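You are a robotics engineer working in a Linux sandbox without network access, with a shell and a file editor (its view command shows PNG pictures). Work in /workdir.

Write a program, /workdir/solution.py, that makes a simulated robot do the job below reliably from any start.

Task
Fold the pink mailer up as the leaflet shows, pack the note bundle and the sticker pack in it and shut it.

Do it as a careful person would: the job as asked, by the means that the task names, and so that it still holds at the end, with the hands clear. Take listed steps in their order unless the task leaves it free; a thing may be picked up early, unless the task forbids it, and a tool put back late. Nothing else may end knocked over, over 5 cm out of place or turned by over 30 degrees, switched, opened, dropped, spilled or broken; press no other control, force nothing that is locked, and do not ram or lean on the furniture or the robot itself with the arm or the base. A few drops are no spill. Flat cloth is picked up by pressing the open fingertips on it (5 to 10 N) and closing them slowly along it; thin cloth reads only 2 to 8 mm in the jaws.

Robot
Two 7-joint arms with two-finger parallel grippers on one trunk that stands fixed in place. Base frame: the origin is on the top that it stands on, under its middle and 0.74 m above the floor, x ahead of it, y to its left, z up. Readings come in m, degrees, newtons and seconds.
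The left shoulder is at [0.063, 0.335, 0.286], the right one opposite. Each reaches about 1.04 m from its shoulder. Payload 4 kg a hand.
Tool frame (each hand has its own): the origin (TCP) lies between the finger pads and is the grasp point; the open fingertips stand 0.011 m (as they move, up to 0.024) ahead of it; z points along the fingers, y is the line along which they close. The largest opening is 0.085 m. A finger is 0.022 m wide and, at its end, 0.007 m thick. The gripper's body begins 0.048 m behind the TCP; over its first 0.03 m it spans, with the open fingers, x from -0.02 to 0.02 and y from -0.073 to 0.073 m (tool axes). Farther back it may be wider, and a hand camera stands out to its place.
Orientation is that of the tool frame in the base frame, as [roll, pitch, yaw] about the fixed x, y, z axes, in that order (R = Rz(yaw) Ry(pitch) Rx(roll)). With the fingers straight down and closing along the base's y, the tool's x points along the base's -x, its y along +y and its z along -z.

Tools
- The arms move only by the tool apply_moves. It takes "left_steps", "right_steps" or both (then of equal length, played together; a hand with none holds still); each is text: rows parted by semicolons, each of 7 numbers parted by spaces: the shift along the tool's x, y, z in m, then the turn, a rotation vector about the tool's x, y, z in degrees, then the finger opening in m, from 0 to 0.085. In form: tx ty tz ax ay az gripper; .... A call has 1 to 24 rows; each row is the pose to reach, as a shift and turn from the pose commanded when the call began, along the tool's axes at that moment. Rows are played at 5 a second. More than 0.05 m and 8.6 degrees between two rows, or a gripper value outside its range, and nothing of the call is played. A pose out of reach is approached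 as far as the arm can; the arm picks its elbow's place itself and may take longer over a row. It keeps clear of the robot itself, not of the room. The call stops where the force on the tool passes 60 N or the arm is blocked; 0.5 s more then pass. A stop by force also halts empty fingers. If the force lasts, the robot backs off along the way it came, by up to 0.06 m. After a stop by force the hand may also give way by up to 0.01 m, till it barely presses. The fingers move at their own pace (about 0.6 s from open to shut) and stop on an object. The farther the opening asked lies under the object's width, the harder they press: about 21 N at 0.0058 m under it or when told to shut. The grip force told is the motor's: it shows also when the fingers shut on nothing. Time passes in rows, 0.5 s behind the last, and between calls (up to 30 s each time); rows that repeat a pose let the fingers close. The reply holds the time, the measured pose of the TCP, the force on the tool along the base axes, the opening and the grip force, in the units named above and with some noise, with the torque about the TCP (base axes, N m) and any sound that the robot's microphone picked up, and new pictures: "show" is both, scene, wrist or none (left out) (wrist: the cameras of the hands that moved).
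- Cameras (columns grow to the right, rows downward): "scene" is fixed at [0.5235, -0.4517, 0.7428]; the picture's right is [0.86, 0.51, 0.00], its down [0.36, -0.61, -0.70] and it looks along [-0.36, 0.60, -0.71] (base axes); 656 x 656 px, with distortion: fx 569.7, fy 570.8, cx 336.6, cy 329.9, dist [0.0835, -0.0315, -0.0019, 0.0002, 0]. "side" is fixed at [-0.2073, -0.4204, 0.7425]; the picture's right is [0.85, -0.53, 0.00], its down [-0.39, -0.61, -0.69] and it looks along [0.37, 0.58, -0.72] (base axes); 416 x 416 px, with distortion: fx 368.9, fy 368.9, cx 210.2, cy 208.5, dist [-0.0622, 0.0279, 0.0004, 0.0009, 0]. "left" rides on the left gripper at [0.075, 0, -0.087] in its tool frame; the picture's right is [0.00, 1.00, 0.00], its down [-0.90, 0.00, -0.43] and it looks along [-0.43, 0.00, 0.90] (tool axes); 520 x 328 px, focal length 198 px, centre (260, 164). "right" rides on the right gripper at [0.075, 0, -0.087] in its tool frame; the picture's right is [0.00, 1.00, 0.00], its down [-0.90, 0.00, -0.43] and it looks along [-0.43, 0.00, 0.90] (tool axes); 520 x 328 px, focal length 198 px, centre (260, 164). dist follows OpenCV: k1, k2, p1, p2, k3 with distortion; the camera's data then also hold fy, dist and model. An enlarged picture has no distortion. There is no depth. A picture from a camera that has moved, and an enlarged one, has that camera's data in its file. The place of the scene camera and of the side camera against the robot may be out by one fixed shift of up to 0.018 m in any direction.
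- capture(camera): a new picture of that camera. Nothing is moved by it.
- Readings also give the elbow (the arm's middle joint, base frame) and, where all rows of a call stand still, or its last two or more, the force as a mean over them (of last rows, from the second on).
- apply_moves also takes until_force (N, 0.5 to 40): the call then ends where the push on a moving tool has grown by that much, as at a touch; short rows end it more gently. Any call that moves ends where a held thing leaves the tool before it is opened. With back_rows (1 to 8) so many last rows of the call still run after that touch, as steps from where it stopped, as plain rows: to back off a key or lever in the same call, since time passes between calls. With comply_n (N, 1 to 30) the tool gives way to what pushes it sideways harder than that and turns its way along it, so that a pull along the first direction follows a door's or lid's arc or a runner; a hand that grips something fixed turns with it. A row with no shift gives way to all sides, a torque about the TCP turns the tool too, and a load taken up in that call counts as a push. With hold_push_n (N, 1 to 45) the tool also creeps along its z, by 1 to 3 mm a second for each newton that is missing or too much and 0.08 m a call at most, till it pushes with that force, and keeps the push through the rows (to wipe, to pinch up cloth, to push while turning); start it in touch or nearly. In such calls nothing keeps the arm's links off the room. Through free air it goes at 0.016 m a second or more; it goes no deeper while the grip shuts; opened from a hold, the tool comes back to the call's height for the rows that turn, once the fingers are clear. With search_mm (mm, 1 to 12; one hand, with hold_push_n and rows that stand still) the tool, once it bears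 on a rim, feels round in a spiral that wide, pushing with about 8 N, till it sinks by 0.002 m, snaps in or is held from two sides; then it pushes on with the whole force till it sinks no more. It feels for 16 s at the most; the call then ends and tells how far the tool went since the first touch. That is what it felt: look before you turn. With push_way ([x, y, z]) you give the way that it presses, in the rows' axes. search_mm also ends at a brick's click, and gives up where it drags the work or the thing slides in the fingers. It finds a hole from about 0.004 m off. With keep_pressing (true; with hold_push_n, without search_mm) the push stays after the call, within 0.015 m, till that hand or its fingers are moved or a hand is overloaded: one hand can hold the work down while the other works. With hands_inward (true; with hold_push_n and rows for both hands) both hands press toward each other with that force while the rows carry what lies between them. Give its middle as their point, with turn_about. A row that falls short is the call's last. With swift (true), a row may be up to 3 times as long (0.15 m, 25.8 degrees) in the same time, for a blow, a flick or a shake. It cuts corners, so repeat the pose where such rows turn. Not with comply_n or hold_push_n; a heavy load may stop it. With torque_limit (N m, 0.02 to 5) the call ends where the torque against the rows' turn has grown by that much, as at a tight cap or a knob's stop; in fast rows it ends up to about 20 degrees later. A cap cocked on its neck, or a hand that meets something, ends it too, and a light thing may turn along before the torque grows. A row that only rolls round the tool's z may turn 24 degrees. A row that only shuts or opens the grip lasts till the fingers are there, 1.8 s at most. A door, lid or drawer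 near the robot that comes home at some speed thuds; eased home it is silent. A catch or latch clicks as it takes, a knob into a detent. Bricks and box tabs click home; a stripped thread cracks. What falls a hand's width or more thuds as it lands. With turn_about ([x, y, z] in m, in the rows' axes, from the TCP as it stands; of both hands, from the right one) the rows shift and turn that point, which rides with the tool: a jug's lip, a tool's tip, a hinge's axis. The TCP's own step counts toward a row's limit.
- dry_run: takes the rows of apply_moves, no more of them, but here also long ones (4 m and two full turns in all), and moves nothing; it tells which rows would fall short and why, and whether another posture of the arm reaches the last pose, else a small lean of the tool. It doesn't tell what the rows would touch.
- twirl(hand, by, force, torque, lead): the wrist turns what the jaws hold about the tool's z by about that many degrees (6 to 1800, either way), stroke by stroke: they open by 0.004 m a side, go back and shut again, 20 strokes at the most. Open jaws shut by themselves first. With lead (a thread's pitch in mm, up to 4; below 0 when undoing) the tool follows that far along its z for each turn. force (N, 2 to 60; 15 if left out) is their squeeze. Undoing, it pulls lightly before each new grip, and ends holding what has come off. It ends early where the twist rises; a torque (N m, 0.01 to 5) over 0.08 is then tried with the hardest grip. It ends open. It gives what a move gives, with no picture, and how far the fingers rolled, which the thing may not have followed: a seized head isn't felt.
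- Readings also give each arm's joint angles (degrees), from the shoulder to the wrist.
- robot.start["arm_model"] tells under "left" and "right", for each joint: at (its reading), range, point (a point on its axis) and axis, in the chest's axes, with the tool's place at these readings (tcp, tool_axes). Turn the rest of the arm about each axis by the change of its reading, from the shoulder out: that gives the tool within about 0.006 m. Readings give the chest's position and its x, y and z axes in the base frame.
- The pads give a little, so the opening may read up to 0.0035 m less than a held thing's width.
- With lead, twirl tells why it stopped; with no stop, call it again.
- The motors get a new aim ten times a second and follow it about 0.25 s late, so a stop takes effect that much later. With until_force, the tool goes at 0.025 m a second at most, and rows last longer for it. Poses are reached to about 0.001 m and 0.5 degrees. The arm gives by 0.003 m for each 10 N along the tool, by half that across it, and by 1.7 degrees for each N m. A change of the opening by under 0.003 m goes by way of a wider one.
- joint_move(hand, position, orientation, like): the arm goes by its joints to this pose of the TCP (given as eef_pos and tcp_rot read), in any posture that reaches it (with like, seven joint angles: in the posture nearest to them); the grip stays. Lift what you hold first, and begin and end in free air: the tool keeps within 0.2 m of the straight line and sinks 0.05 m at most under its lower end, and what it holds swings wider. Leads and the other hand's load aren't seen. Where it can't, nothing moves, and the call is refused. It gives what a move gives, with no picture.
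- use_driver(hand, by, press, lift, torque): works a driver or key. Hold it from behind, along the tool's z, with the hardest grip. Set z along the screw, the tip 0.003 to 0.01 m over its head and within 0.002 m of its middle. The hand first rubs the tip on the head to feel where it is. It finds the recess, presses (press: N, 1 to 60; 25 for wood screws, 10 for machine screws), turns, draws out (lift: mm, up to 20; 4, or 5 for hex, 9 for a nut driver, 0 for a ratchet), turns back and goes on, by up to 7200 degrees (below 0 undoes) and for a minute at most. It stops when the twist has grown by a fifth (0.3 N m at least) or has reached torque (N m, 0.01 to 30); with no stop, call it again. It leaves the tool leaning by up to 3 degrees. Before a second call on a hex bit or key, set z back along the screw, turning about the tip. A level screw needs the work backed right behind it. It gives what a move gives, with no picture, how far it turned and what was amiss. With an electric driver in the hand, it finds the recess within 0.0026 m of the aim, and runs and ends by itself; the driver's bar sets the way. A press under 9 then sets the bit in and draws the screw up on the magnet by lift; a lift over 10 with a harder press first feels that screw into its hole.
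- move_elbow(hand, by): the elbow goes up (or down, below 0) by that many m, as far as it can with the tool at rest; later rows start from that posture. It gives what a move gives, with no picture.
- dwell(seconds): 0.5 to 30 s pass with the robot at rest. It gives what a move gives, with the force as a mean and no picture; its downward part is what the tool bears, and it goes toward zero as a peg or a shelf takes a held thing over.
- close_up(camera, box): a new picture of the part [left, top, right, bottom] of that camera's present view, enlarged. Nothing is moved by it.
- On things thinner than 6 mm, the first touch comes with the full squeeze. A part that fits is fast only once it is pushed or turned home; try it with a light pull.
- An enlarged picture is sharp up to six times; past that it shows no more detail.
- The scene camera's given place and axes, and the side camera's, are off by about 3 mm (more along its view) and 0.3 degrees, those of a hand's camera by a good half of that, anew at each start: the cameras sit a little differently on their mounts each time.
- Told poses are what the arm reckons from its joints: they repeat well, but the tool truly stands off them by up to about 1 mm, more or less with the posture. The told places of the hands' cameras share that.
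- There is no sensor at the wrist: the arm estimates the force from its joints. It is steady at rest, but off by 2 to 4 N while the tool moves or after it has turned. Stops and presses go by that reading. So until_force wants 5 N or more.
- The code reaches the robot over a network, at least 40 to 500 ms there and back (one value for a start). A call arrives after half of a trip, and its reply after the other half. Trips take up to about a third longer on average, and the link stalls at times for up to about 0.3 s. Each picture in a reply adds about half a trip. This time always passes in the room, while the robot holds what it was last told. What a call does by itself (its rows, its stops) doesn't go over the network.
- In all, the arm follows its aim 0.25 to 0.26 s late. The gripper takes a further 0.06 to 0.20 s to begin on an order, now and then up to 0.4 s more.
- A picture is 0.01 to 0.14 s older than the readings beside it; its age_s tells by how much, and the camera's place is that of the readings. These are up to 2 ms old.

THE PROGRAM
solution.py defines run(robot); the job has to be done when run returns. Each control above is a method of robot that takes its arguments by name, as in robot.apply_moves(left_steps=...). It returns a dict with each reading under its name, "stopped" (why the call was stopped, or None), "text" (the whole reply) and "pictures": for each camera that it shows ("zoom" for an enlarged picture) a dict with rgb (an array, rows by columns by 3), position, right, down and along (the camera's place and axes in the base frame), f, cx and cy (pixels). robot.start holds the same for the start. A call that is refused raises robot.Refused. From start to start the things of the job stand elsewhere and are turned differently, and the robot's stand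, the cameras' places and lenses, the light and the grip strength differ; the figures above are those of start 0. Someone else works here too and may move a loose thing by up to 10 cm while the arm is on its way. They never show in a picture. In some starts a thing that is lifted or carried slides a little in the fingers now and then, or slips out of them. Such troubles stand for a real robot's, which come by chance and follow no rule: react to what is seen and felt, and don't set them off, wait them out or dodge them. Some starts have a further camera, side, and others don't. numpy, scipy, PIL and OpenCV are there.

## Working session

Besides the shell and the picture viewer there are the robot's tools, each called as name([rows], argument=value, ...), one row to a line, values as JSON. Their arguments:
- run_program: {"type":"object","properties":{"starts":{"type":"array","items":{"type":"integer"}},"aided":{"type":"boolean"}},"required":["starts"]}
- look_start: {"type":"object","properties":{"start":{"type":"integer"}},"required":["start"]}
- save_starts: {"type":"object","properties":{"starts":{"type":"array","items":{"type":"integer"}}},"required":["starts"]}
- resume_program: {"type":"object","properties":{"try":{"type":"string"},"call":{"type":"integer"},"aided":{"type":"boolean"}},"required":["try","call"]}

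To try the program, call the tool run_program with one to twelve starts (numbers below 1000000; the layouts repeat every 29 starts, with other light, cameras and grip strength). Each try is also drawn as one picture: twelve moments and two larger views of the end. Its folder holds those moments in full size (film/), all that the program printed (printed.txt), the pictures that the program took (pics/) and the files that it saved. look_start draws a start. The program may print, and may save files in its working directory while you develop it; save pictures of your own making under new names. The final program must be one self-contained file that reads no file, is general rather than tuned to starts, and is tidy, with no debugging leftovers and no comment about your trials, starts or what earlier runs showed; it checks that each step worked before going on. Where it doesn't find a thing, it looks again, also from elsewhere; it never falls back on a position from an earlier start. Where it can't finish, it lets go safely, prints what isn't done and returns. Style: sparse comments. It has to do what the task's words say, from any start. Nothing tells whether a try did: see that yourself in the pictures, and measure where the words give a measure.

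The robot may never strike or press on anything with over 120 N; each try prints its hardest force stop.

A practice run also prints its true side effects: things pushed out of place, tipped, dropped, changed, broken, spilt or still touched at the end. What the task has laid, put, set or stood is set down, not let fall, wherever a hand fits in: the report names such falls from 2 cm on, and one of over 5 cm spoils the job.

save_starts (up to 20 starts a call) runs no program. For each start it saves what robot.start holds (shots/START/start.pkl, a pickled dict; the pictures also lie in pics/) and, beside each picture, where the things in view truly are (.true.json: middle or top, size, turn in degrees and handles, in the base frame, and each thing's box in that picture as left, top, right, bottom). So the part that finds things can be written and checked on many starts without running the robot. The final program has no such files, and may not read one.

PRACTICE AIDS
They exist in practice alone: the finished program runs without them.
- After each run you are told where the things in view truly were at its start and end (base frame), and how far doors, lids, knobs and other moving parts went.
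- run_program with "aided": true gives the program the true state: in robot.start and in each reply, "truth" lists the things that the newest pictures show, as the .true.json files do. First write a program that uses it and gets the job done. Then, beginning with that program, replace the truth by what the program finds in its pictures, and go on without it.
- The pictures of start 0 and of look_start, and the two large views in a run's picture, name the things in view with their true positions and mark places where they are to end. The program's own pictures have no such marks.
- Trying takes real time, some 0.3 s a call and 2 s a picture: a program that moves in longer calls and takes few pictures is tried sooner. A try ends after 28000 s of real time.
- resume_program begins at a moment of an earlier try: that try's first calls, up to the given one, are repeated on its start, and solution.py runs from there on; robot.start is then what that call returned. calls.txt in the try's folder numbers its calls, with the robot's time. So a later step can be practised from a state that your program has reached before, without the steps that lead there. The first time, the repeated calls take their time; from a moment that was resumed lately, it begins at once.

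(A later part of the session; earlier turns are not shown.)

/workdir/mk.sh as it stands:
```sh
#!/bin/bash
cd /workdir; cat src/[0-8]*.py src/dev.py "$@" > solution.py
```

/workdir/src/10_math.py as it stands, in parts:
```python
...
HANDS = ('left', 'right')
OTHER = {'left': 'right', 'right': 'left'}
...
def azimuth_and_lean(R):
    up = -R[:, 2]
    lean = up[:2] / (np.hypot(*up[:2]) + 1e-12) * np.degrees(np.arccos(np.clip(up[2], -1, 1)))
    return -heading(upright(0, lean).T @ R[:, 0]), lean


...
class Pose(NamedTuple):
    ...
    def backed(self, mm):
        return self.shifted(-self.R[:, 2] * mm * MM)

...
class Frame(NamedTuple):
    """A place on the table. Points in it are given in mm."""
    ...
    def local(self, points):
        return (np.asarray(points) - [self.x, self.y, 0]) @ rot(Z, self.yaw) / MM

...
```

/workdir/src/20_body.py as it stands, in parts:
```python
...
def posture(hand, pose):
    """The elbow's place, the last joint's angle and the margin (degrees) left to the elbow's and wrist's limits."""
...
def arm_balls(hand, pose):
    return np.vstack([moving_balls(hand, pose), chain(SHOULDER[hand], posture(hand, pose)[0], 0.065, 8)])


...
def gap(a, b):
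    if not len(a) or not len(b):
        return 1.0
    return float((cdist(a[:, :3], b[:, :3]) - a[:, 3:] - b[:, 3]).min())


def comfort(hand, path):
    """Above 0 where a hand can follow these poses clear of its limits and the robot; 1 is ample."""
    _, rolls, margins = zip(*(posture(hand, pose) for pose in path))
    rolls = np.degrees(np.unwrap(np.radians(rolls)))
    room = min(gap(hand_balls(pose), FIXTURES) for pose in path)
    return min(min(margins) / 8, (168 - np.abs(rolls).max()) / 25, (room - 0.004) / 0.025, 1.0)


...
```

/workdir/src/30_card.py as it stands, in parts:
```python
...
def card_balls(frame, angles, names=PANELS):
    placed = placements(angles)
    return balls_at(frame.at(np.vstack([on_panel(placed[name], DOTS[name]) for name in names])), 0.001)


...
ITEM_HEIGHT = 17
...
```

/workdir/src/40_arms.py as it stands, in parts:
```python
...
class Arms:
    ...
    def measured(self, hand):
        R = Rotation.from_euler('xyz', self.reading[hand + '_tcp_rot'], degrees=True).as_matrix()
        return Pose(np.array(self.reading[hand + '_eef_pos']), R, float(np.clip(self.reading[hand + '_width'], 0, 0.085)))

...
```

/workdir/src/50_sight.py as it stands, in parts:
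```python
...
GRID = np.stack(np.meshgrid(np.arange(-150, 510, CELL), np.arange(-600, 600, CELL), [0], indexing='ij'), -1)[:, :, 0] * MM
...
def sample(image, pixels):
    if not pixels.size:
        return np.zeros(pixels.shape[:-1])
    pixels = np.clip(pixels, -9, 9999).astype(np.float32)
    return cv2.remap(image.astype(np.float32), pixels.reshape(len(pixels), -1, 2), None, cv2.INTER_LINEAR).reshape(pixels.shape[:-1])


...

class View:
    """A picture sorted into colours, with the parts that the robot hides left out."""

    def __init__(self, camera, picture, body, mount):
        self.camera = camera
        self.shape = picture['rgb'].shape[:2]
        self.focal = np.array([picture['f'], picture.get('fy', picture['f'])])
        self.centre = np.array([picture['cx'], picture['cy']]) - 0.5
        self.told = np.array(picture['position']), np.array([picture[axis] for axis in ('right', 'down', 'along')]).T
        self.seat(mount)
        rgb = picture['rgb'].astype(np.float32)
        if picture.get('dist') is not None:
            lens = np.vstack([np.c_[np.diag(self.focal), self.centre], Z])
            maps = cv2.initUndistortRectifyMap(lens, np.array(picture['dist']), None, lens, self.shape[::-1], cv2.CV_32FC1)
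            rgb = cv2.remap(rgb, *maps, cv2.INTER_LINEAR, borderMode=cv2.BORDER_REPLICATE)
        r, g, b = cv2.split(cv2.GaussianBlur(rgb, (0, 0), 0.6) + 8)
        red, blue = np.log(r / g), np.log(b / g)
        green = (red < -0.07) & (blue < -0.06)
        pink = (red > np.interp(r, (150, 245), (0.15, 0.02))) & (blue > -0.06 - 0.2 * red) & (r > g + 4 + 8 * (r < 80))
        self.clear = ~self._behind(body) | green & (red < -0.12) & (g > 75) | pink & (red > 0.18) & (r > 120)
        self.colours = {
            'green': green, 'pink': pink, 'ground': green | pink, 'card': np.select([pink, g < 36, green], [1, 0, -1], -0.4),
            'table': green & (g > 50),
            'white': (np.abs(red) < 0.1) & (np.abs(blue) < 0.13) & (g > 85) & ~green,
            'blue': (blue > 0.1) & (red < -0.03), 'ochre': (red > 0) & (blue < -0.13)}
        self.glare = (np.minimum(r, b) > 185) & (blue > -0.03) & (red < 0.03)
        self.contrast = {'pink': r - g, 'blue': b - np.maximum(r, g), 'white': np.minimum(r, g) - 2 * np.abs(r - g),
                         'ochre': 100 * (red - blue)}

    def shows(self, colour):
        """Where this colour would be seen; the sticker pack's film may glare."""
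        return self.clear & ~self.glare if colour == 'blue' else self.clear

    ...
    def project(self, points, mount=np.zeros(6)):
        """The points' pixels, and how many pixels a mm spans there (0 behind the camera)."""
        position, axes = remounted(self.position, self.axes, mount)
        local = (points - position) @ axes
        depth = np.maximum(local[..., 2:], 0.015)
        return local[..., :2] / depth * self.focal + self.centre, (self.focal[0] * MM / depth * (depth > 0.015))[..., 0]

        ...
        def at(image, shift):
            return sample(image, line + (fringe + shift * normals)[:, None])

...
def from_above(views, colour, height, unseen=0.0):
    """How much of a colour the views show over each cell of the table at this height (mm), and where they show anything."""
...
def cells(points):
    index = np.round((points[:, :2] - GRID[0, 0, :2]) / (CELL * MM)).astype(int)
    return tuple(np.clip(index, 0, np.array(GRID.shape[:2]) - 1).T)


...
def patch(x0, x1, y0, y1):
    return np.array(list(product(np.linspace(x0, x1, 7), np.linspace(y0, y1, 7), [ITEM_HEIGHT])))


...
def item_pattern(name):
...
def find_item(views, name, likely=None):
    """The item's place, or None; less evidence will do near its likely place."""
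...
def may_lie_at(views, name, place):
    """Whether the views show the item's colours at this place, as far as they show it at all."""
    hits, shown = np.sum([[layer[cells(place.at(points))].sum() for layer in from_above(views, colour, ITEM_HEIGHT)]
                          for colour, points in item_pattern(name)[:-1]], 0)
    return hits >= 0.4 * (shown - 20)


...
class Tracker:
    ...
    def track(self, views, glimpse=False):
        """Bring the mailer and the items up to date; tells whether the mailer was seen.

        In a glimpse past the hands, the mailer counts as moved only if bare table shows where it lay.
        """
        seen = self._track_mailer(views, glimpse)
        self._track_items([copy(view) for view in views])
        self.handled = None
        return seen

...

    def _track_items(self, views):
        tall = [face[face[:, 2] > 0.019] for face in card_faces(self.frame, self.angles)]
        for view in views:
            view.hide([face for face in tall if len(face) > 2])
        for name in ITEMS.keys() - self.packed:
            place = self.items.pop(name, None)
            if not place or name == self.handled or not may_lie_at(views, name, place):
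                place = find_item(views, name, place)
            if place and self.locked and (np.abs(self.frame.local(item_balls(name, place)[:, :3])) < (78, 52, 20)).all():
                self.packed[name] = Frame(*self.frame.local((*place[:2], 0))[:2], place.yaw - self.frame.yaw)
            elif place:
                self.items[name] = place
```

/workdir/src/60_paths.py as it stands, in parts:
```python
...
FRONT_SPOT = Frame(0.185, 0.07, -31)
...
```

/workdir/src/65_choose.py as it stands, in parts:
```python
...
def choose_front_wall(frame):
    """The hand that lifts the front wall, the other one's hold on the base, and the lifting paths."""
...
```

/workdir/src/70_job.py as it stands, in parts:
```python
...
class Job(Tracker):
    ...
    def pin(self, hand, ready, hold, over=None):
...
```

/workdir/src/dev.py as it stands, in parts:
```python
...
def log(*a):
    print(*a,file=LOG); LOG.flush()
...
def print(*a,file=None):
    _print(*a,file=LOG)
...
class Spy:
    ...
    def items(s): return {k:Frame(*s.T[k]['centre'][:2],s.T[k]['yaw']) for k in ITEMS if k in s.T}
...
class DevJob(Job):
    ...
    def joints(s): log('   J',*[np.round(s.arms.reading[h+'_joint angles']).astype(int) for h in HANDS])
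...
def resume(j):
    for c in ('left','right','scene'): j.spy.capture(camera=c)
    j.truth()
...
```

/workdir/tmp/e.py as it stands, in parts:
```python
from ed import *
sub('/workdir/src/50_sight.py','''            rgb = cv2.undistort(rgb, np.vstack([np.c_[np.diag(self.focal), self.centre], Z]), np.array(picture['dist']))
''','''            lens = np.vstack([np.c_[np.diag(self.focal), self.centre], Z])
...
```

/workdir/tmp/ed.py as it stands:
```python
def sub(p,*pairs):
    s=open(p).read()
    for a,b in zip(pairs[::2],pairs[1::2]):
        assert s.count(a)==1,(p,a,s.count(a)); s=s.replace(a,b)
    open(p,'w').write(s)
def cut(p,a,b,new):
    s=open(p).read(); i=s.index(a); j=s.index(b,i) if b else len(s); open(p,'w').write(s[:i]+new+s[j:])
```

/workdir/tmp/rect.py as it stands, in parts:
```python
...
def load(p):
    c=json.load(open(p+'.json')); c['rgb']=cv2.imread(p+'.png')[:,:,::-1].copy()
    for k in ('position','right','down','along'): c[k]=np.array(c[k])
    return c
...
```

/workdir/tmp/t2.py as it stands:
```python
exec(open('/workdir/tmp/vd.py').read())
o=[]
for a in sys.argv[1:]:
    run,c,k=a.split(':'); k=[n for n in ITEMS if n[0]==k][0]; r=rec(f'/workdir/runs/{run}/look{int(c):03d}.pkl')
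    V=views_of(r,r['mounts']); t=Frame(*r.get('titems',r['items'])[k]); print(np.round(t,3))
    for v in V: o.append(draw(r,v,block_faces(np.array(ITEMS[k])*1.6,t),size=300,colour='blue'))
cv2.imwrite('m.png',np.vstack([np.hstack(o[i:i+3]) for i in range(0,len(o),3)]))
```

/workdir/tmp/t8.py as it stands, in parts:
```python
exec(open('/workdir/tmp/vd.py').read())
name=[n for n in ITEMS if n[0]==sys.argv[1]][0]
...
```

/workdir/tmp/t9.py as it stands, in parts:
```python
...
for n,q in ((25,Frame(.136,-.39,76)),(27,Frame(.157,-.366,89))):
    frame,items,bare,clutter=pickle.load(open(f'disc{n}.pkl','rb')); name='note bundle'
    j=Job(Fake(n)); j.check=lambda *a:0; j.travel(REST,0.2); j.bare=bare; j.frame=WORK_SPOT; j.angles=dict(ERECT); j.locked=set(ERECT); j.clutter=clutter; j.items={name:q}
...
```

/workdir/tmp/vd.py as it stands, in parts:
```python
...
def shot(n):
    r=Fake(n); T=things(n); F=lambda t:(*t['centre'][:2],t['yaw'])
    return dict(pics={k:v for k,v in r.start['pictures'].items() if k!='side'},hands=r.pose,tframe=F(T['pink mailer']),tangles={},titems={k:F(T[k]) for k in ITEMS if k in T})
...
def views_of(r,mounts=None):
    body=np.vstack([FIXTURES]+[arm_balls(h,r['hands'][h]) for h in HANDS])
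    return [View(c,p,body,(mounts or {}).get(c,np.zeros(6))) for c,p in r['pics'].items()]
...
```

save_starts(starts=[5060,5061,5062,5063,5064,5065,5066,5067,5068,5069,5070,5071,5072,5073,5074,5075,5076,5077,5078,93])

```text
shots/5060: start.pkl, pics/000_scene.true.json, pics/000_right.true.json, pics/000_left.true.json, pics/000_side.true.json
shots/5061: start.pkl, pics/000_scene.true.json, pics/000_right.true.json, pics/000_left.true.json, pics/000_side.true.json
shots/5062: start.pkl, pics/000_scene.true.json, pics/000_right.true.json, pics/000_left.true.json, pics/000_side.true.json
shots/5063: start.pkl, pics/000_scene.true.json, pics/000_right.true.json, pics/000_left.true.json, pics/000_side.true.json
shots/5064: start.pkl, pics/000_scene.true.json, pics/000_right.true.json, pics/000_left.true.json, pics/000_side.true.json
shots/5065: start.pkl, pics/000_scene.true.json, pics/000_right.true.json, pics/000_left.true.json, pics/000_side.true.json
shots/5066: start.pkl, pics/000_scene.true.json, pics/000_right.true.json, pics/000_left.true.json, pics/000_side.true.json
shots/5067: start.pkl, pics/000_scene.true.json, pics/000_right.true.json, pics/000_left.true.json, pics/000_side.true.json
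shots/5068: start.pkl, pics/000_scene.true.json, pics/000_right.true.json, pics/000_left.true.json, pics/000_side.true.json
shots/5069: start.pkl, pics/000_scene.true.json, pics/000_right.true.json, pics/000_left.true.json, pics/000_side.true.json
shots/5070: start.pkl, pics/000_scene.true.json, pics/000_right.true.json, pics/000_left.true.json, pics/000_side.true.json
shots/5071: start.pkl, pics/000_scene.true.json, pics/000_right.true.json, pics/000_left.true.json, pics/000_side.true.json
shots/5072: start.pkl, pics/000_scene.true.json, pics/000_right.true.json, pics/000_left.true.json, pics/000_side.true.json
shots/5073: start.pkl, pics/000_scene.true.json, pics/000_right.true.json, pics/000_left.true.json, pics/000_side.true.json
shots/5074: start.pkl, pics/000_scene.true.json, pics/000_right.true.json, pics/000_left.true.json, pics/000_side.true.json
shots/5075: start.pkl, pics/000_scene.true.json, pics/000_right.true.json, pics/000_left.true.json, pics/000_side.true.json
shots/5076: start.pkl, pics/000_scene.true.json, pics/000_right.true.json, pics/000_left.true.json, pics/000_side.true.json
shots/5077: start.pkl, pics/000_scene.true.json, pics/000_right.true.json, pics/000_left.true.json, pics/000_side.true.json
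shots/5078: start.pkl, pics/000_scene.true.json, pics/000_right.true.json, pics/000_left.true.json, pics/000_side.true.json
shots/93: start.pkl, pics/000_scene.true.json, pics/000_right.true.json, pics/000_left.true.json, pics/000_side.true.json
```

```bash
cd /workdir/tmp && cat > w1.py <<'E'
exec(open('/workdir/tmp/vd.py').read())
rows=[]
for n in sorted(map(int,os.listdir('../shots'))):
    r=shot(n)
    for v in views_of(r):
        rgb=cv2.GaussianBlur(r['pics'][v.camera]['rgb'].astype(np.float32),(0,0),0.6)+8
        def col(P):
            px,sc=v.project(P); ok=(sample(v.clear,px)>0.9)&(sc>0)
            if ok.sum()<0.4*len(P): return [np.nan]*3
            c=np.array([sample(rgb[...,i],px[ok]) for i in range(3)]); return np.median([np.log(c[0]/c[1]),np.log(c[2]/c[1]),c[1]],1).tolist()
        f=Frame(*r['tframe']); cb=card_balls(f,{}); P=GRID[70:150:3,90:310:3].reshape(-1,3); P=P[cdist(P,cb[:,:3]).min(1)>0.02]
        px,sc=v.project(P); P=P[(sample(v.clear,px)>0.9)&(sc>0)]
        px,sc=v.project(cb[:,:3]); C=cb[(sample(v.clear,px)>0.9)&(sc>0),:3]
        nb=Frame(*r['titems']['note bundle']); st=Frame(*r['titems']['sticker pack'])
        rows.append([n,['left','right','scene'].index(v.camera),*(col(P) if len(P)>30 else [np.nan]*3),*(col(C) if len(C)>60 else [np.nan]*3),*col(nb.at(np.vstack([patch(22,35,-14,14),patch(-22,-35,-14,14)]))),*col(nb.at(np.vstack([patch(6,8,-14,14),patch(-6,-8,-14,14)]))),*col(st.at(np.vstack([patch(14,22,-12,12),patch(-14,-22,-12,12)])))])
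A=np.array(rows); np.save('w1.npy',A)
for i,k in enumerate(['table','pink','white','band','blue']):
    print(k,*[np.nanpercentile(A[:,2+3*i+j],[0,2,10,50,90,98,100]).round(2 if j<2 else 0) for j in range(3)],sep='\n   ')
E
python w1.py
```

```text
table
   [-0.34 -0.3  -0.27 -0.21 -0.15 -0.12 -0.09]
   [-0.33 -0.29 -0.26 -0.2  -0.14 -0.11 -0.09]
   [ 93. 105. 113. 145. 199. 223. 249.]
pink
   [-0.    0.02  0.1   0.23  0.3   0.34  0.46]
   [-0.13 -0.07 -0.04  0.01  0.05  0.07  0.09]
   [123. 137. 149. 178. 224. 245. 262.]
white
   [-0.06 -0.05 -0.03  0.    0.05  0.1   0.15]
   [-0.17 -0.12 -0.06 -0.02  0.01  0.03  0.04]
   [ 94. 117. 183. 226. 262. 263. 263.]
band
   [-0.05  0.    0.08  0.2   0.29  0.35  0.35]
   [-0.57 -0.52 -0.46 -0.31 -0.12 -0.03  0.01]
   [ 94.  96. 109. 149. 206. 236. 251.]
blue
   [-0.81 -0.61 -0.57 -0.41 -0.18 -0.06 -0.02]
   [0.01 0.1  0.24 0.47 0.55 0.61 0.65]
   [ 30.  39.  82. 125. 188. 221. 256.]
```

```bash
cd /workdir/tmp && cat > w2.py <<'E'
exec(open('/workdir/tmp/vd.py').read())
A=np.load('w1.npy'); cast=A[:,2]-A[:,3]
print('table cast',np.nanpercentile(cast,[0,2,10,50,90,98,100]))
for i,k in enumerate(['table','pink','white','band','blue']):
    ok=~np.isnan(cast+A[:,2+3*i])&(A[:,4+3*i]<225)
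    print(k,ok.sum(),*['slope %.2f at0 %.2f sd %.3f->%.3f |'%(*(p:=np.polyfit(cast[ok],y:=A[ok,2+3*i+j],1)),y.std(),(y-np.polyval(p,cast[ok])).std()) for j in (0,1)])
pick=[*np.argsort(np.nan_to_num(-cast))[:4],*np.argsort(np.nan_to_num(cast))[:2],*np.argsort(np.nan_to_num(A[:,5],nan=9))[:6],*np.argsort(np.nan_to_num(-A[:,2],nan=9))[:2],*np.argsort(np.nan_to_num(A[:,4],nan=999))[:2]]
o=[]
for i in pick:
    n,c=int(A[i,0]),['left','right','scene'][int(A[i,1])]; im=cv2.resize(shot(n)['pics'][c]['rgb'][:,:,::-1],(260,170),interpolation=cv2.INTER_AREA); cv2.putText(im,f'{n}{c[0]}',(3,14),0,0.5,(0,255,255),1); o.append(im)
cv2.imwrite('m.png',np.vstack([np.hstack(o[i:i+4]) for i in range(0,16,4)]))
E
python w2.py
```

```text
table cast [-0.19 -0.16 -0.11 -0.01  0.09  0.12  0.22]
table 216 slope 0.48 at0 -0.20 sd 0.045->0.028 | slope -0.52 at0 -0.20 sd 0.047->0.028 |
pink 191 slope 0.30 at0 0.24 sd 0.058->0.053 | slope -0.43 at0 0.01 sd 0.034->0.012 |
white 56 slope 0.29 at0 0.02 sd 0.039->0.034 | slope -0.29 at0 -0.04 sd 0.039->0.034 |
band 95 slope 0.26 at0 0.21 sd 0.074->0.071 | slope -0.38 at0 -0.32 sd 0.120->0.116 |
blue 119 slope 0.62 at0 -0.41 sd 0.128->0.121 | slope -0.55 at0 0.44 sd 0.113->0.106 |
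```

View /workdir/tmp/m.png

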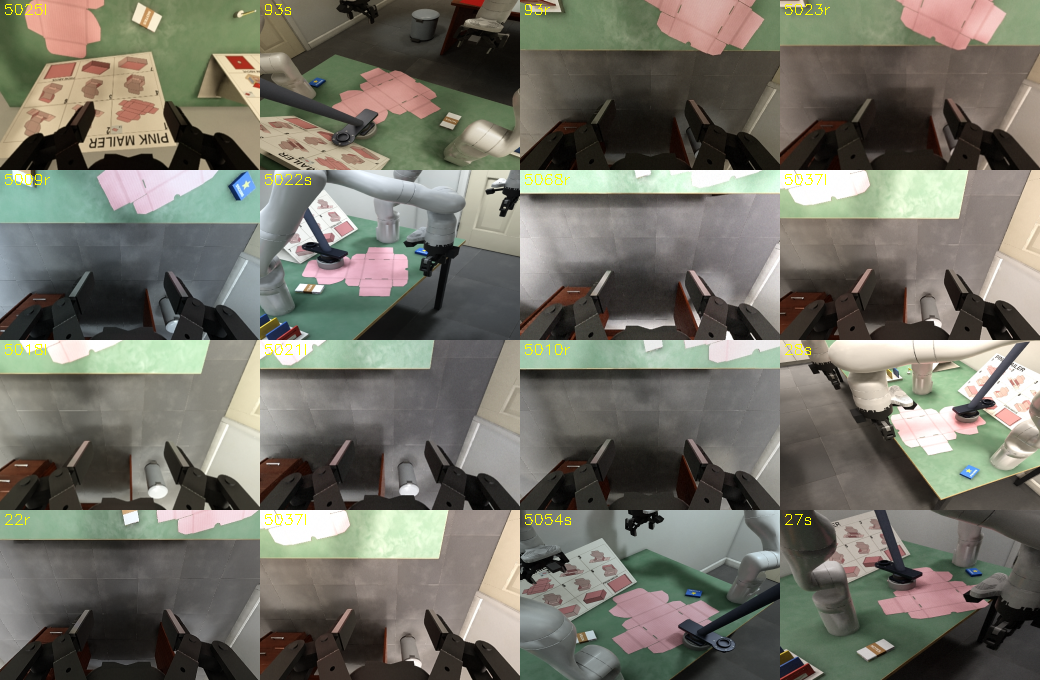

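```bash
cd /workdir/tmp
(python v10.py 1 069_start85 069_start88 069_start93 067_start86 > o1.txt 2>&1 &  python v10.py 1 069_start89 069_start91 069_start92 069_start94 > o2.txt 2>&1; wait); cat o1.txt o2.txt | sed 's/np.float[0-9]*//' | cut -c1-100 | tr '\n' ' '
python - <<'E'
exec(open('/workdir/tmp/ed.py').read())
sub('/workdir/src/50_sight.py',
"""class View:
""","""def balanced(rgb):
    \"\"\"A picture's channels without the warm or cool cast that the green table shows nearby; highlights have none.\"\"\"
    r, g, b = cv2.split(cv2.GaussianBlur(rgb, (0, 0), 0.6) + 8)
    warmth = np.log(r / b)
    table = ((r * b < 0.8 * g * g) & (np.abs(warmth) < 0.35) & (g > 50)).astype(np.float32)
    total, weight = (cv2.GaussianBlur(image, (0, 0), 30) + 0.1 * image.mean() for image in (warmth * table, table))
    cast = np.exp(total / (weight + 1e-4) * np.clip((263 - g) / 200, 0, 0.45))
    return r / cast, g, b * cast


class View:
""",
"        r, g, b = cv2.split(cv2.GaussianBlur(rgb, (0, 0), 0.6) + 8)\n        red,","        r, g, b = balanced(rgb)\n        red,",
"""    \"\"\"Whether the views show the item's colours at this place, as far as they show it at all.\"\"\"
    hits, shown = np.sum([[layer[cells(place.at(points))].sum() for layer in from_above(views, colour, ITEM_HEIGHT)]
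                          for colour, points in item_pattern(name)[:-1]], 0)
    return hits >= 0.4 * (shown - 20)
""","""    \"\"\"Whether the views show hardly any table or card at this place, as far as they show it at all.\"\"\"
    top = cells(place.at(np.vstack([points for _, points in item_pattern(name)[:-1]])))
    ground, shown = (layer[top].sum() for layer in from_above(views, 'ground', ITEM_HEIGHT))
    return ground < 0.3 * (shown + 30)
""",
"self._track_items([copy(view) for view in views])","self._track_items([copy(view) for view in views], glimpse)",
"def _track_items(self, views):","def _track_items(self, views, glimpse):",
"""            if not place or name == self.handled or not may_lie_at(views, name, place):
                place = find_item(views, name, place)
""","""            stays = place and may_lie_at(views, name, place)
            if name == self.handled or not stays:
                place = find_item(views, name, place) or (place if glimpse and stays else None)
""",
"In a glimpse past the hands, the mailer counts as moved only if bare table shows where it lay.","In a glimpse past the hands, a thing counts as gone only if bare table shows where it lay.")
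E
echo; echo
(python v10.py 1 069_start85 069_start88 069_start93 067_start86 > o1.txt 2>&1 &  python v10.py 1 069_start89 069_start91 069_start92 069_start94 > o2.txt 2>&1; wait); cat o1.txt o2.txt | sed 's/np.float[0-9]*//' | cut -c1-100 | tr '\n' ' '
```

```text
31 ((0.62), '06993c37', 'n', '0.48 0.35', [-19, -273, -1]) ((0.62), '06993c46', 'n', '0.47 0.37', [-20, -273, -1]) ((0.62), '06993c9', 'n', '0.48 0.34', [-20, -273, -1]) ((0.63), '06993c19', 'n', '0.48 0.35', [-20, -273, -1]) ((0.63), '06993c28', 'n', '0.49 0.35', [-20, -273, -1]) ((1.17), '06786S', 'n', '0.87 0.74', [1, 1, 0]) ((1.2), '06993S', 'n', '0.92 0.70', [-1, 1, 0]) big [] ((0.63), '06985i21', 's', '0.63 0.00', [0.16, -0.26, 165.0]) ((0.63), '06988S', 's', '0.49 0.36', [0.08, -0.57, 228.45]) ((0.66), '06993S', 's', '0.56 0.23', [0.13, -0.54, 90.14]) ((0.67), '06993S', 'n', '0.50 0.44', [0.26, -0.5, 270.26]) ((0.71), '06988S', 'n', '0.55 0.39', [0.21, -0.56, 269.28]) 34 ((0.6), '06989i36', 's', '0.60 0.00', [-32, 9, 35]) ((1.14), '06994S', 's', '0.75 0.96', [-2, 0, -1]) ((1.18), '06989S', 'n', '0.86 0.80', [1, -1, 1]) ((1.18), '06991S', 'n', '0.87 0.77', [-1, 2, 0]) ((1.2), '06991i20', 's', '0.90 0.75', [-4, -1, 0]) ((1.21), '06991c210', 's', '0.87 0.85', [-1, 1, 0]) ((1.22), '06991S', 's', '0.85 0.91', [-1, 2, -2]) big [((1.2), '06991i20', 's', '0.90 0.75', [-4, -1, 0]), (np.float64(1.24), '06992i21', 's', '0.92 0 ((0.68), '06992S', 's', '0.54 0.34', [0.06, -0.49, 223.93]) ((0.69), '06994S', 'n', '0.55 0.36', [0.21, -0.5, 269.55]) ((0.7), '06989S', 's', '0.56 0.35', [0.06, -0.5, 223.26]) ((0.7), '06994S', 's', '0.56 0.34', [0.07, -0.53, 79.29]) ((0.85), '06989c218', 's', '0.67 0.43', [0.06, -0.47, 109.21]) 

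31 ((1.15), '06786S', 'n', '0.85 0.75', [1, 2, 0]) ((1.21), '06988c250', 'n', '0.98 0.57', [-1, 1, 0]) ((1.22), '06786S', 's', '0.85 0.94', [-2, 0, 1]) ((1.22), '06988S', 'n', '0.91 0.78', [0, -1, -1]) ((1.23), '06988c9', 's', '0.94 0.72', [0, -1, 0]) ((1.24), '06988S', 's', '0.85 0.96', [-2, -1, 0]) ((1.25), '06993S', 'n', '0.95 0.73', [-1, 1, 0]) big [] ((0.63), '06985c198', 's', '0.63 0.00', [0.1, -0.2, 165.0]) ((0.63), '06985i21', 's', '0.63 0.00', [0.16, -0.26, 165.0]) ((0.64), '06993S', 'n', '0.56 0.20', [-0.06, -0.52, 152.82]) ((0.71), '06988S', 'n', '0.54 0.42', [0.21, -0.55, 269.35]) ((0.75), '06993S', 's', '0.64 0.29', [0.13, -0.54, 242.69]) 34 ((0.59), '06989i36', 's', '0.59 0.00', [-32, 9, 35]) ((1.07), '06991i20', 's', '0.89 0.44', [-10, -3, 1]) ((1.14), '06994S', 's', '0.76 0.96', [-2, 0, -1]) ((1.21), '06991S', 'n', '0.89 0.79', [-1, 2, 0]) ((1.21), '06991c210', 's', '0.87 0.85', [-1, 1, -1]) ((1.22), '06991S', 's', '0.85 0.91', [-1, 1, -2]) ((1.22), '06992S', 'n', '0.91 0.77', [-2, -1, 1]) big [((1.07), '06991i20', 's', '0.89 0.44', [-10, -3, 1]), (np.float64(1.3), '06992i21', 's', '0.96  ((0.68), '06992S', 's', '0.54 0.34', [0.06, -0.49, 224.81]) ((0.69), '06994S', 'n', '0.55 0.35', [0.21, -0.5, 269.67]) ((0.71), '06994S', 's', '0.56 0.36', [0.07, -0.53, 78.35]) ((0.76), '06991S', 's', '0.62 0.33', [0.12, -0.54, 242.56]) ((0.83), '06989c218', 's', '0.66 0.43', [0.06, -0.47, 109.24]) 
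```

```bash
cd /workdir/tmp && (python v5.py 069_start85 069_start88 069_start93 067_start86 > o1.txt 2>&1 &  python v5.py 069_start89 069_start91 069_start92 069_start94 > o2.txt 2>&1; wait); cat o1.txt o2.txt | sed -E 's/ +/ /g' | cut -c1-120;  python t2.py 069_start91:20:s 069_start92:21:s
```

```text
85 251 i [ 1.3 0.4 -0.1] 0.90 *lid=106(89) *flap=73(90) n s 1s
86 85 i [ 0.3 -3.1 -0.1] 0.90 n s 0s
86 148 i [ 0.4 -3.4 -0.2] 0.98 n s 2s
86 181 c [ 4.9 -3.8 0.8] 0.88 n s 1s
86 193 i [ 0. -5.4 -0.2] 0.87 n s 1s
86 197 c UNSEEN [ 0.4 -5.7 -0.2] 0.88 n s 5s
86 208 i [ 0. -5.4 -0.2] 0.89 n s 1s
86 212 c [-0.2 -4.5 -0.2] 0.94 n s 0s
[-0.32 -0.08 -0. ] [0.96 1.73 0.14]
89 36 i [ 0.4 0.7 -0.1] 0.97 n sLOST 1s
89 40 i [ 0.5 0.9 -0.2] 0.97 n sLOST 1s
89 270 i [ 0.5 1.6 -0. ] 0.91 *lid=100(92) n s 1s
91 20 i [-1. 1.5 -0.1] 0.98 n s[-10. -3. 1.] 1s
91 121 c [-2.5 0.8 -0.2] 0.57 n s 4s
91 210 c [-4.7 -1.1 -0.5] 0.82 n s 1s
92 21 i [ 0.4 -1.3 0.2] 0.98 n s[-9. 3. -1.] 1s
92 26 c [ 1.1 -0.4 0. ] 0.97 n s[-8. 3. -1.] 0s
92 39 i [ 0.5 -0.9 0.2] 0.97 n s[-8. 3. -1.] 1s
92 44 c [1. 0.1 0.2] 0.96 n s[-8. 3. -1.] 0s
92 53 i [ 0.3 1.8 -0.1] 0.96 n s[-8. 3. -1.] 0s
92 57 c [ 0. 1.2 -0.1] 0.96 n s[-8. 3. -1.] 0s
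92 74 i [ 0.3 1.9 -0.1] 0.95 n s[-8. 3. -1.] 1s
92 79 c [ 1.4 0.9 -0.1] 0.93 n s[-8. 3. -1.] 0s
92 87 i [ 1.1 -2.6 0.1] 0.94 n s[-8. 3. -1.] 0s
92 91 c [ 0.3 -1. 0.2] 0.87 n s[-8. 3. -1.] 0s
92 104 i [ 0.7 -0.8 0.3] 0.96 n s[-8. 3. -1.] 1s
92 108 c [0.5 0.1 0.5] 0.82 n s[-8. 3. -1.] 0s
92 121 i [ 0.9 -0.9 0.3] 0.98 n s[-8. 3. -1.] 1s
92 125 c [ 1. -0.9 0.4] 0.96 n s[-8. 3. -1.] 1s
92 136 c [ 1.2 -0.8 0.2] 0.93 n s[-8. 3. -1.] 1s
92 149 i [ 0.8 -1.6 -0.2] 0.98 n s[-8. 3. -1.] 1s
92 153 c [ 0.8 -1.1 -0.1] 0.94 n s[-8. 3. -1.] 0s
92 164 c [ 0.6 -0.8 0.1] 0.92 n s[-8. 3. -1.] 1s
92 175 i [ 1. -0.8 0. ] 0.97 n s[-8. 3. -1.] 1s
92 179 c [0.8 0.2 0.2] 0.91 n s[-8. 3. -1.] 1s
92 190 i [ 1.1 -4.6 0.1] 0.82 n s[-8. 3. -1.] 1s
92 205 i [ 1.2 -4.7 0. ] 0.78 n s 1s
92 209 c [ 0.9 -3.2 -0.1] 0.92 n s 0s
94 203 c [-3.6 4.4 -0.1] 0.84 n s 1s
94 247 c [-1.6 5. -0. ] 0.82 n s 1s
94 255 i [-0.8 3.3 -0.9] 0.80 n s 1s
[-0.21 0.19 -0.09] [0.98 1.52 0.19]
[ 0.32  0.4  91.  ]
[  0.22   0.4  -60.  ]
```

View /workdir/tmp/m.png

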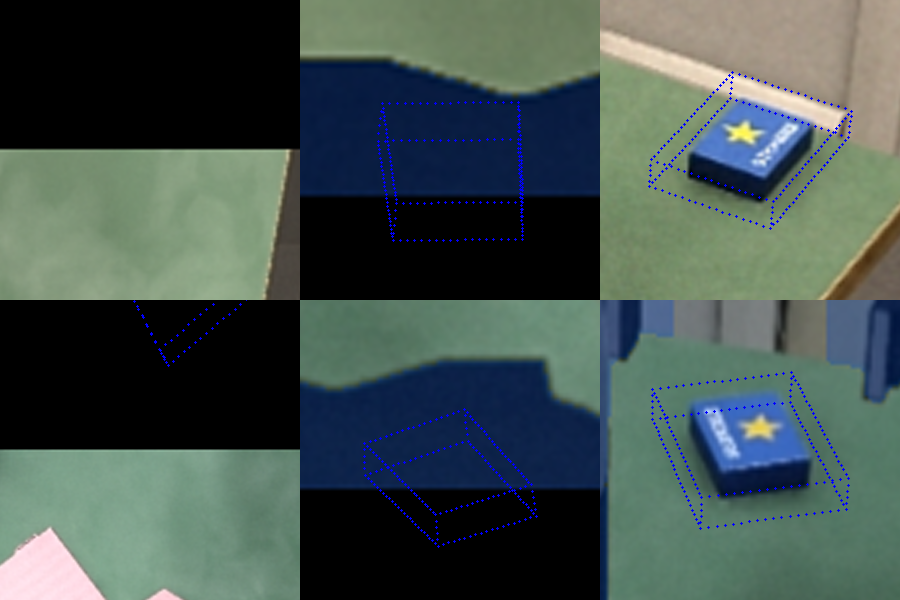

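```bash
cd /workdir/tmp && cat t1.py; grep -l "meet the other arm" ../runs/0[4-6]*/log.txt | xargs -n1 dirname | xargs -n1 basename | tr '\n' ' '; cat > t10.py <<'E'
exec(open('/workdir/tmp/vd.py').read())
import linecache
def show(f,tag):
    hand,hold,paths=choose_front_wall(f); H=arm_balls(OTHER[hand],hold); o=[]
    for nm,P in (('lift',paths[1]+paths[2]),('fold',paths[3]),('leave',paths[4])):
        best=(9,)
        for p in P:
            B=arm_balls(hand,p); D=cdist(B[:,:3],H[:,:3])-B[:,3:]-H[:,3]; best=min(best,(D.min(),*np.unravel_index(D.argmin(),D.shape)))
        o.append('%s %.0f(%d,%d)'%(nm,best[0]*1e3,*best[1:]))
    arm=min(gap(arm_balls(hand,p)[24:],H[24:]) for P in paths[1:] for p in P)
    print(tag,hand[0],f.local(hold.tip)[0].round(),np.round(azimuth_and_lean(hold.R)[1]),*o,'arms %.0f'%(arm*1e3),'c %.1f %.1f'%(comfort(hand,[paths[0],*paths[3][::3]]),comfort(OTHER[hand],[hold])))
for n in map(int,sys.argv[1:]):
    f=Frame(*shot(n)['tframe']); show(f if f.yaw>-40 else FRONT_SPOT,n)
E
(python t10.py 0 1 2 3 4 5 6 7 9 10 12 14 15 > o1.txt 2>&1 &  python t10.py 17 18 19 20 21 22 23 24 25 26 27 28 > o2.txt 2>&1; wait); cat o1.txt o2.txt; python - <<'E'
import cv2,glob
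f=sorted(glob.glob('/workdir/runs/069_start88/film/*')); print([x[-14:] for x in f[:5]]); cv2.imwrite('/workdir/tmp/m.png',cv2.imread(f[1]))
E
```

```text
exec(open('/workdir/tmp/vd.py').read())
def show(f):
    t0=time.time(); hand,hold,paths=choose_front_wall(f); t0=time.time()-t0
    hb=arm_balls(OTHER[hand],hold); g=[]; fa=1
    for p in paths[3][::3]:
        pb=arm_balls(hand,p); D=cdist(hb[:,:3],pb[:,:3])-hb[:,3:]-pb[:,3]; g.append((round(D.min()*1e3),*map(int,np.unravel_index(D.argmin(),D.shape)))); fa=min(fa,D[24:].min(),D[:,24:].min())
    L=lambda p:azimuth_and_lean(rot(Z,-f.yaw)@p.R)[1].round().astype(int)
    print('%.0f'%f.yaw,hand[0],'x%.0f'%f.local(paths[0].tip)[0],L(paths[3][-1]),L(hold),min(g)[0],'fa%.0f'%(fa*1e3),'%.2f %.2f'%(comfort(hand,paths[3]),comfort(OTHER[hand],[hold])),'%.0fs'%t0)
for n in range(29):
    f=Frame(*shot(n)['tframe'])
    if f.yaw>-40: print(n,end=' '); show(f)
show(FRONT_SPOT); show(FRONT_SPOT.within(3,-3,1)); show(BACK_SPOT)
061_start73 069_start88 0 l 25.0 [-18.  -8.] lift 64(17,4) fold 42(0,0) leave 43(0,0) arms 116 c 1.0 1.0
1 l -55.0 [-14.  11.] lift 52(17,18) fold 40(5,5) leave 42(5,5) arms 65 c 1.0 1.0
2 r 55.0 [-14. -11.] lift 52(17,18) fold 40(0,0) leave 42(0,0) arms 67 c 1.0 1.0
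3 r 16.0 [28. 18.] lift 86(17,4) fold 31(17,4) leave 34(17,4) arms 123 c 0.9 1.0
4 l 25.0 [-16.   9.] lift 52(17,18) fold 40(5,5) leave 42(5,5) arms 85 c 1.0 1.0
5 l -25.0 [-16.   8.] lift 21(18,22) fold 28(17,19) leave 29(17,19) arms 88 c 1.0 0.7
6 r -25.0 [-15. -10.] lift 52(17,18) fold 40(0,0) leave 42(0,0) arms 74 c 1.0 1.0
7 l -8.0 [-24.   8.] lift 58(17,4) fold 42(8,4) leave 43(8,4) arms 74 c 1.0 1.0
9 l 8.0 [-17.  -5.] lift 46(17,17) fold 39(17,17) leave 41(17,17) arms 49 c 1.0 1.0
10 r -7.0 [-20.   2.] lift 63(17,4) fold 44(5,0) leave 45(5,0) arms 117 c 1.0 1.0
12 r 25.0 [-15. -10.] lift 39(17,9) fold 30(17,9) leave 32(17,9) arms 79 c 1.0 0.9
14 l 7.0 [-10.  -0.] lift 42(17,18) fold 37(17,17) leave 38(17,17) arms 71 c 1.0 0.9
15 r 25.0 [-15. -10.] lift 52(17,18) fold 40(0,0) leave 42(0,0) arms 71 c 1.0 1.0
17 r 17.0 [-16.  -8.] lift 48(17,9) fold 33(3,9) leave 33(3,9) arms 76 c 1.0 0.9
18 r -25.0 [-15. -10.] lift 52(17,18) fold 40(0,0) leave 42(0,0) arms 74 c 1.0 1.0
19 r -25.0 [-16.  -9.] lift 52(17,18) fold 40(0,0) leave 42(0,0) arms 79 c 1.0 1.0
20 l 7.0 [-10.  -2.] lift 42(17,18) fold 37(17,17) leave 38(17,17) arms 75 c 1.0 1.0
21 l 8.0 [-18.  -9.] lift 58(17,4) fold 43(0,0) leave 45(0,0) arms 124 c 1.0 1.0
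22 r -8.0 [-10.  -2.] lift 53(17,12) fold 40(5,7) leave 41(5,7) arms 84 c 1.0 1.0
23 r -25.0 [-15. -11.] lift 52(17,18) fold 40(0,0) leave 42(0,0) arms 71 c 1.0 1.0
24 r -16.0 [-10.   1.] lift 53(17,12) fold 44(6,8) leave 44(6,8) arms 78 c 1.0 1.0
25 r -7.0 [-10.  -1.] lift 40(17,9) fold 32(2,9) leave 32(2,9) arms 68 c 1.0 0.8
26 l -7.0 [-17. -10.] lift 56(17,4) fold 42(7,4) leave 42(7,4) arms 125 c 1.0 1.0
27 r 55.0 [-16.  -8.] lift 52(17,18) fold 40(0,0) leave 42(0,0) arms 84 c 1.0 0.8
28 r 25.0 [-20.   2.] lift 57(18,22) fold 42(5,5) leave 43(5,5) arms 113 c 1.0 1.0
['film/00_0s.png', 'ilm/01_39s.png', 'lm/02_111s.png', 'lm/03_180s.png', 'lm/04_250s.png']
```

View /workdir/tmp/m.png

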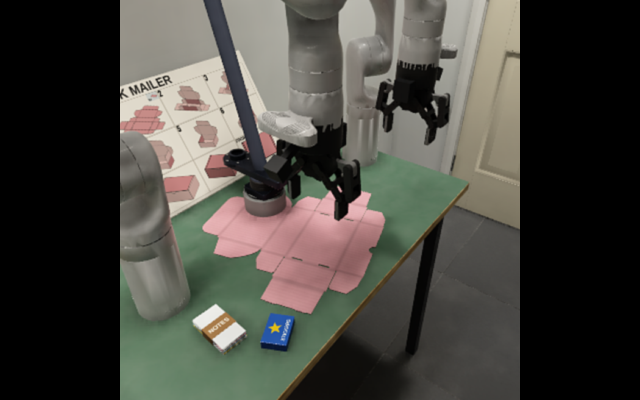

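```bash
cd /workdir && cat > exp/g2.py <<'E'
N0=31
def main(j):
    a=j.arms; j.joints()
    for h in HANDS:
        m=a.measured(h); log(h,'elbow',np.round(a.reading[h+'_elbow'],3),posture(h,m)[0].round(3),'wrist',m.backed(309.5).p.round(3),'tcp',m.p.round(3),'x',m.R[:,0].round(2))
    j.spy.capture(camera='scene'); j.spy.capture(camera='side')
    m=a.aim['left']
    for d in ((0,0,.03),(.03,0,0),(-.03,0,0),(0,.03,0),(0,-.03,0)):
        r=j.spy.dry_run(left_steps=' '.join('%.4f'%v for v in m.R.T@d)+' 0 0 0 0'); log(d,r['text'][:170])
    for t in (25,-25):
        r=j.spy.dry_run(left_steps=' '.join('%.4f'%v for v in m.R.T@(0,0,.03))+' 0 0 %d 0'%t); log(t,r['text'][:170])
E
./mk.sh exp/g2.py
```

```text
(no output)
```

resume_program(try="069_start88", call=31)

```text
start 88: the program ran to its end; ended at 62 s after 9 calls; force stops 0; side effects: wj mailer is still touched; wj mailer front is still touched; picture: runs/074_start88/film.png
truly, at the start (base frame, m): pink mailer middle [0.19, -0.013, 0.001], turned 107.0 degrees; note bundle middle [0.194, -0.315, 0.009], turned -5.0 degrees; pink mailer inside top [0.186, -0.014, 0.002], turned 107.0 degrees; sticker pack middle [0.049, 0.224, 0.009], turned 14.0 degrees; pink mailer right front ear middle [0.238, 0.115, 0.001], turned to -0.0 degrees (shut 90.0, open 0.0); pink mailer front wall middle [0.27, 0.011, 0.001], turned to 0.0 degrees (shut 90.0, open 0.0); pink mailer left front ear middle [0.3, -0.092, 0.001], turned to -0.0 degrees (shut 90.0, open 0.0); pink mailer left inner wall middle [0.24, -0.181, 0.001], turned to 0.0 degrees (shut 90.0, open 0.0); pink mailer left wall top middle [0.231, -0.152, 0.001], turned to 0.0 degrees (shut 90.0, open 0.0); pink mailer left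 outer wall middle [0.223, -0.122, 0.001], turned to -0.0 degrees (shut 90.0, open 0.0); pink mailer right outer wall middle [0.157, 0.097, 0.001], turned to -0.0 degrees (shut 90.0, open 0.0); pink mailer right wall top middle [0.148, 0.126, 0.001], turned to 0.0 degrees (shut 90.0, open 0.0); pink mailer right inner wall middle [0.139, 0.156, 0.001], turned to 0.0 degrees (shut 90.0, open 0.0); pink mailer left back ear middle [0.141, -0.14, 0.001], turned to 0.0 degrees (shut 90.0, open 0.0); slotted wall middle [0.222, -0.545, 0.044], turned 90.0 degrees
truly, at the end (base frame, m): pink mailer middle [0.188, -0.013, 0.001], turned 107.0 degrees; note bundle middle [0.194, -0.315, 0.009], turned -5.0 degrees; pink mailer inside top [0.184, -0.014, 0.002], turned 107.0 degrees; sticker pack middle [0.279, -0.259, 0.009], turned 117.0 degrees; pink mailer left front ear middle [0.299, -0.092, 0.003], turned to 0.0 degrees (shut 90.0, open 0.0); pink mailer front wall middle [0.269, 0.012, 0.003], turned to 3.7 degrees (shut 90.0, open 0.0); pink mailer left outer wall middle [0.222, -0.122, 0.001], turned to 0.0 degrees (shut 90.0, open 0.0); pink mailer back wall middle [0.107, -0.037, 0.001], turned to 0.0 degrees (shut 90.0, open 0.0); pink mailer left back ear middle [0.14, -0.14, 0.001], turned to 0.1 degrees (shut 90.0, open 0.0); pink mailer left wall top middle [0.231, -0.152, 0.001], turned to -0.0 degrees (shut 90.0, open 0.0); pink mailer left inner wall middle [0.239, -0.181, 0.001], turned to -0.0 degrees (shut 90.0, open 0.0); pink mailer lid middle [0.028, -0.062, 0.001], turned to -0.0 degrees (shut 90.0, open 0.0); pink mailer left lid wing middle [0.055, -0.157, 0.001], turned to 0.0 degrees (shut 90.0, open 0.0); pink mailer right back ear middle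 [0.077, 0.067, 0.001], turned to 0.0 degrees (shut 90.0, open 0.0); pink mailer right outer wall middle [0.155, 0.097, 0.001], turned to 0.3 degrees (shut 90.0, open 0.0); pink mailer right front ear middle [0.236, 0.115, 0.003], turned to -0.0 degrees (shut 90.0, open 0.0)
truly, parts that move: pink mailer right front ear turns from 90 (shut) to 0 (open) degrees: -0 at the start, -0 to -0 on the way, -0 at the end; pink mailer front wall turns from 90 (shut) to 0 (open) degrees: 0 at the start, 0 to 3.7 on the way, 3.7 at the end; pink mailer left front ear turns from 90 (shut) to 0 (open) degrees: -0 at the start, -0 to -0 on the way, 0 at the end; pink mailer left inner wall turns from 90 (shut) to 0 (open) degrees: 0 at the start, 0 to 0 on the way, -0 at the end; pink mailer left wall top turns from 90 (shut) to 0 (open) degrees: 0 at the start, 0 to 0 on the way, -0 at the end; pink mailer left outer wall turns from 90 (shut) to 0 (open) degrees: -0 at the start, -0 to -0 on the way, 0 at the end; pink mailer right outer wall turns from 90 (shut) to 0 (open) degrees: -0 at the start, -0 to 0.3 on the way, 0.3 at the end; pink mailer right wall top turns from 90 (shut) to 0 (open) degrees: 0 at the start, 0 to 0 on the way, 0 at the end
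```

```bash
cd /workdir && cat runs/070*/log.txt | cut -c1-220; python - <<'E'
import cv2,glob,numpy as np
f=sorted(glob.glob('/workdir/runs/070_start88/pics/*.png'))[-2:]
im=[cv2.imread(x) for x in f]; cv2.imwrite('/workdir/tmp/m.png',np.hstack([cv2.resize(i,(500*i.shape[1]//i.shape[0],500)) for i in im]))
E
```

```text
cat: 'runs/070*/log.txt': No such file or directory
Traceback (most recent call last):
  File "<stdin>", line 3, in <module>
ValueError: need at least one array to concatenate
```

View /workdir/tmp/m.png

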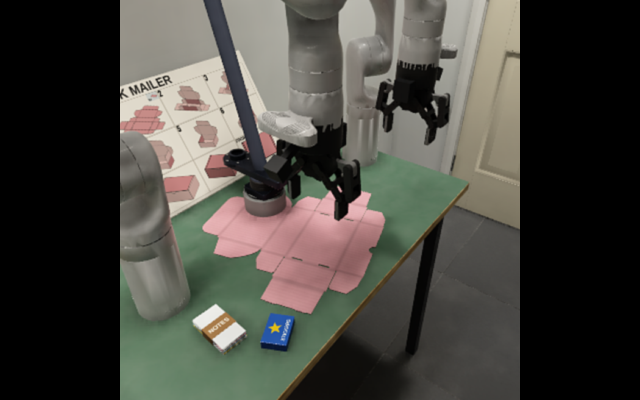

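```bash
cd /workdir && cat runs/074*/log.txt | cut -c1-220; python - <<'E'
import cv2,glob,numpy as np
f=sorted(glob.glob('/workdir/runs/074_start88/pics/*.png'))[-2:]
im=[cv2.imread(x) for x in f]; cv2.imwrite('/workdir/tmp/m.png',np.hstack([cv2.resize(i,(500*i.shape[1]//i.shape[0],500)) for i in im]))
E
```

```text
   J [  14   84  -90  105   85   90 -136] [ 38  72 -78 128  76  87  66]
left elbow [0.469 0.243 0.338] [0.22  0.105 0.603] wrist [ 0.316 -0.032  0.337] tcp [ 0.323 -0.03   0.028] x [0.95 0.3  0.02]
right elbow [ 0.382 -0.096  0.424] [ 0.09  -0.081  0.624] wrist [ 0.099 -0.007  0.318] tcp [ 0.175 -0.069  0.025] x [-0.68 -0.73 -0.02]
(0, 0, 0.03) left hand would fall short: row 1 (row 1: the arm would meet the other arm; short by 0.03 m and 0.0 degrees; no clear posture reaches the last pose from here; it does wit
(0.03, 0, 0) every row is in reach
(-0.03, 0, 0) left hand would fall short: row 1 (row 1: the arm would meet the other arm; short by 0.03 m and 0.0 degrees; no clear posture reaches the last pose from here; it does wit
(0, 0.03, 0) every row is in reach
(0, -0.03, 0) left hand would fall short: row 1 (row 1: the arm would meet the other arm; short by 0.03 m and 0.0 degrees; no clear posture reaches the last pose from here; it does wit
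25 left hand would fall short: row 1 (row 1: the arm would meet the other arm; short by 0.03 m and 25.0 degrees; no clear posture reaches the last pose from here; it does wi
-25 left hand would fall short: row 1 (row 1: the arm would meet the other arm; short by 0.03 m and 25.0 degrees; no clear posture reaches the last pose from here; it does wi
```

View /workdir/tmp/m.png

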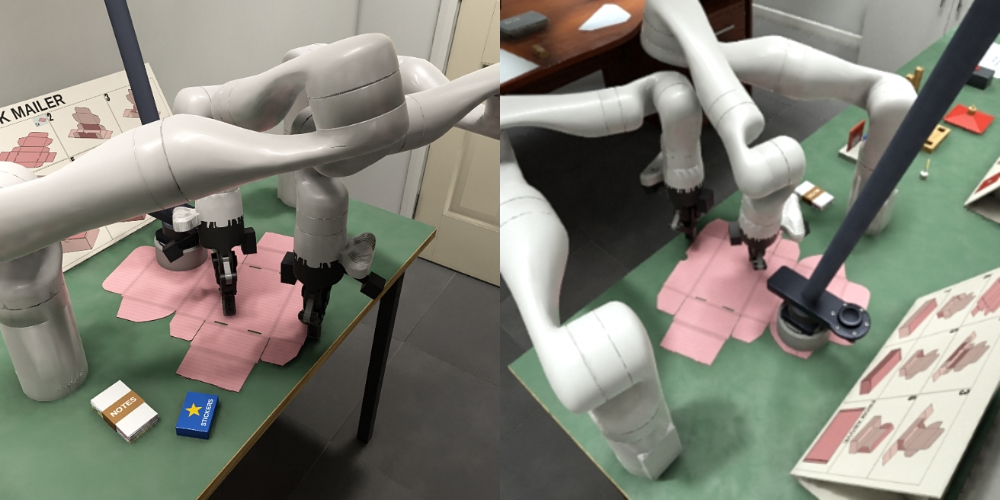

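```bash
cd /workdir && sed -n 19,30p runs/069_start88/calls.txt | tr '\n' ';'; cat > exp/g3.py <<'E'
N0=23
def main(j):
    resume(j); j.clutter=np.zeros((0,4)); a=j.arms; j.frame=Frame(0.1885,-0.0143,106.9); j.confirm=lambda:0
    def show():
        log(*['%s J%s e%s m%s t%s'%(h[0],np.round(a.reading[h+'_joint angles']).astype(int),(np.array(a.reading[h+'_elbow'])*100).round().astype(int),(posture(h,a.measured(h))[0]*100).round().astype(int),(a.measured(h).tip*100).round().astype(int)) for h in HANDS],'g%.0f'%(1e3*gap(*[arm_balls(h,a.measured(h)) for h in HANDS])))
    play=a._play
    def p(rows,**o):
        r=play({h:v[:3] for h,v in rows.items()},**o); show(); return r
    a._play=p; show()
    hand,hold,(ready,*_)=choose_front_wall(j.frame)
    j.pin(hand,ready,hold)
E
./mk.sh exp/g3.py
```

```text
19 35.2 s apply_moves;20 39.4 s apply_moves;21 39.5 s capture;22 39.6 s capture;23 39.7 s capture;24 48.8 s apply_moves;25 52.6 s apply_moves;26 52.6 s capture;27 52.8 s capture;28 52.9 s capture;29 56.4 s apply_moves;30 57.5 s apply_moves;
```

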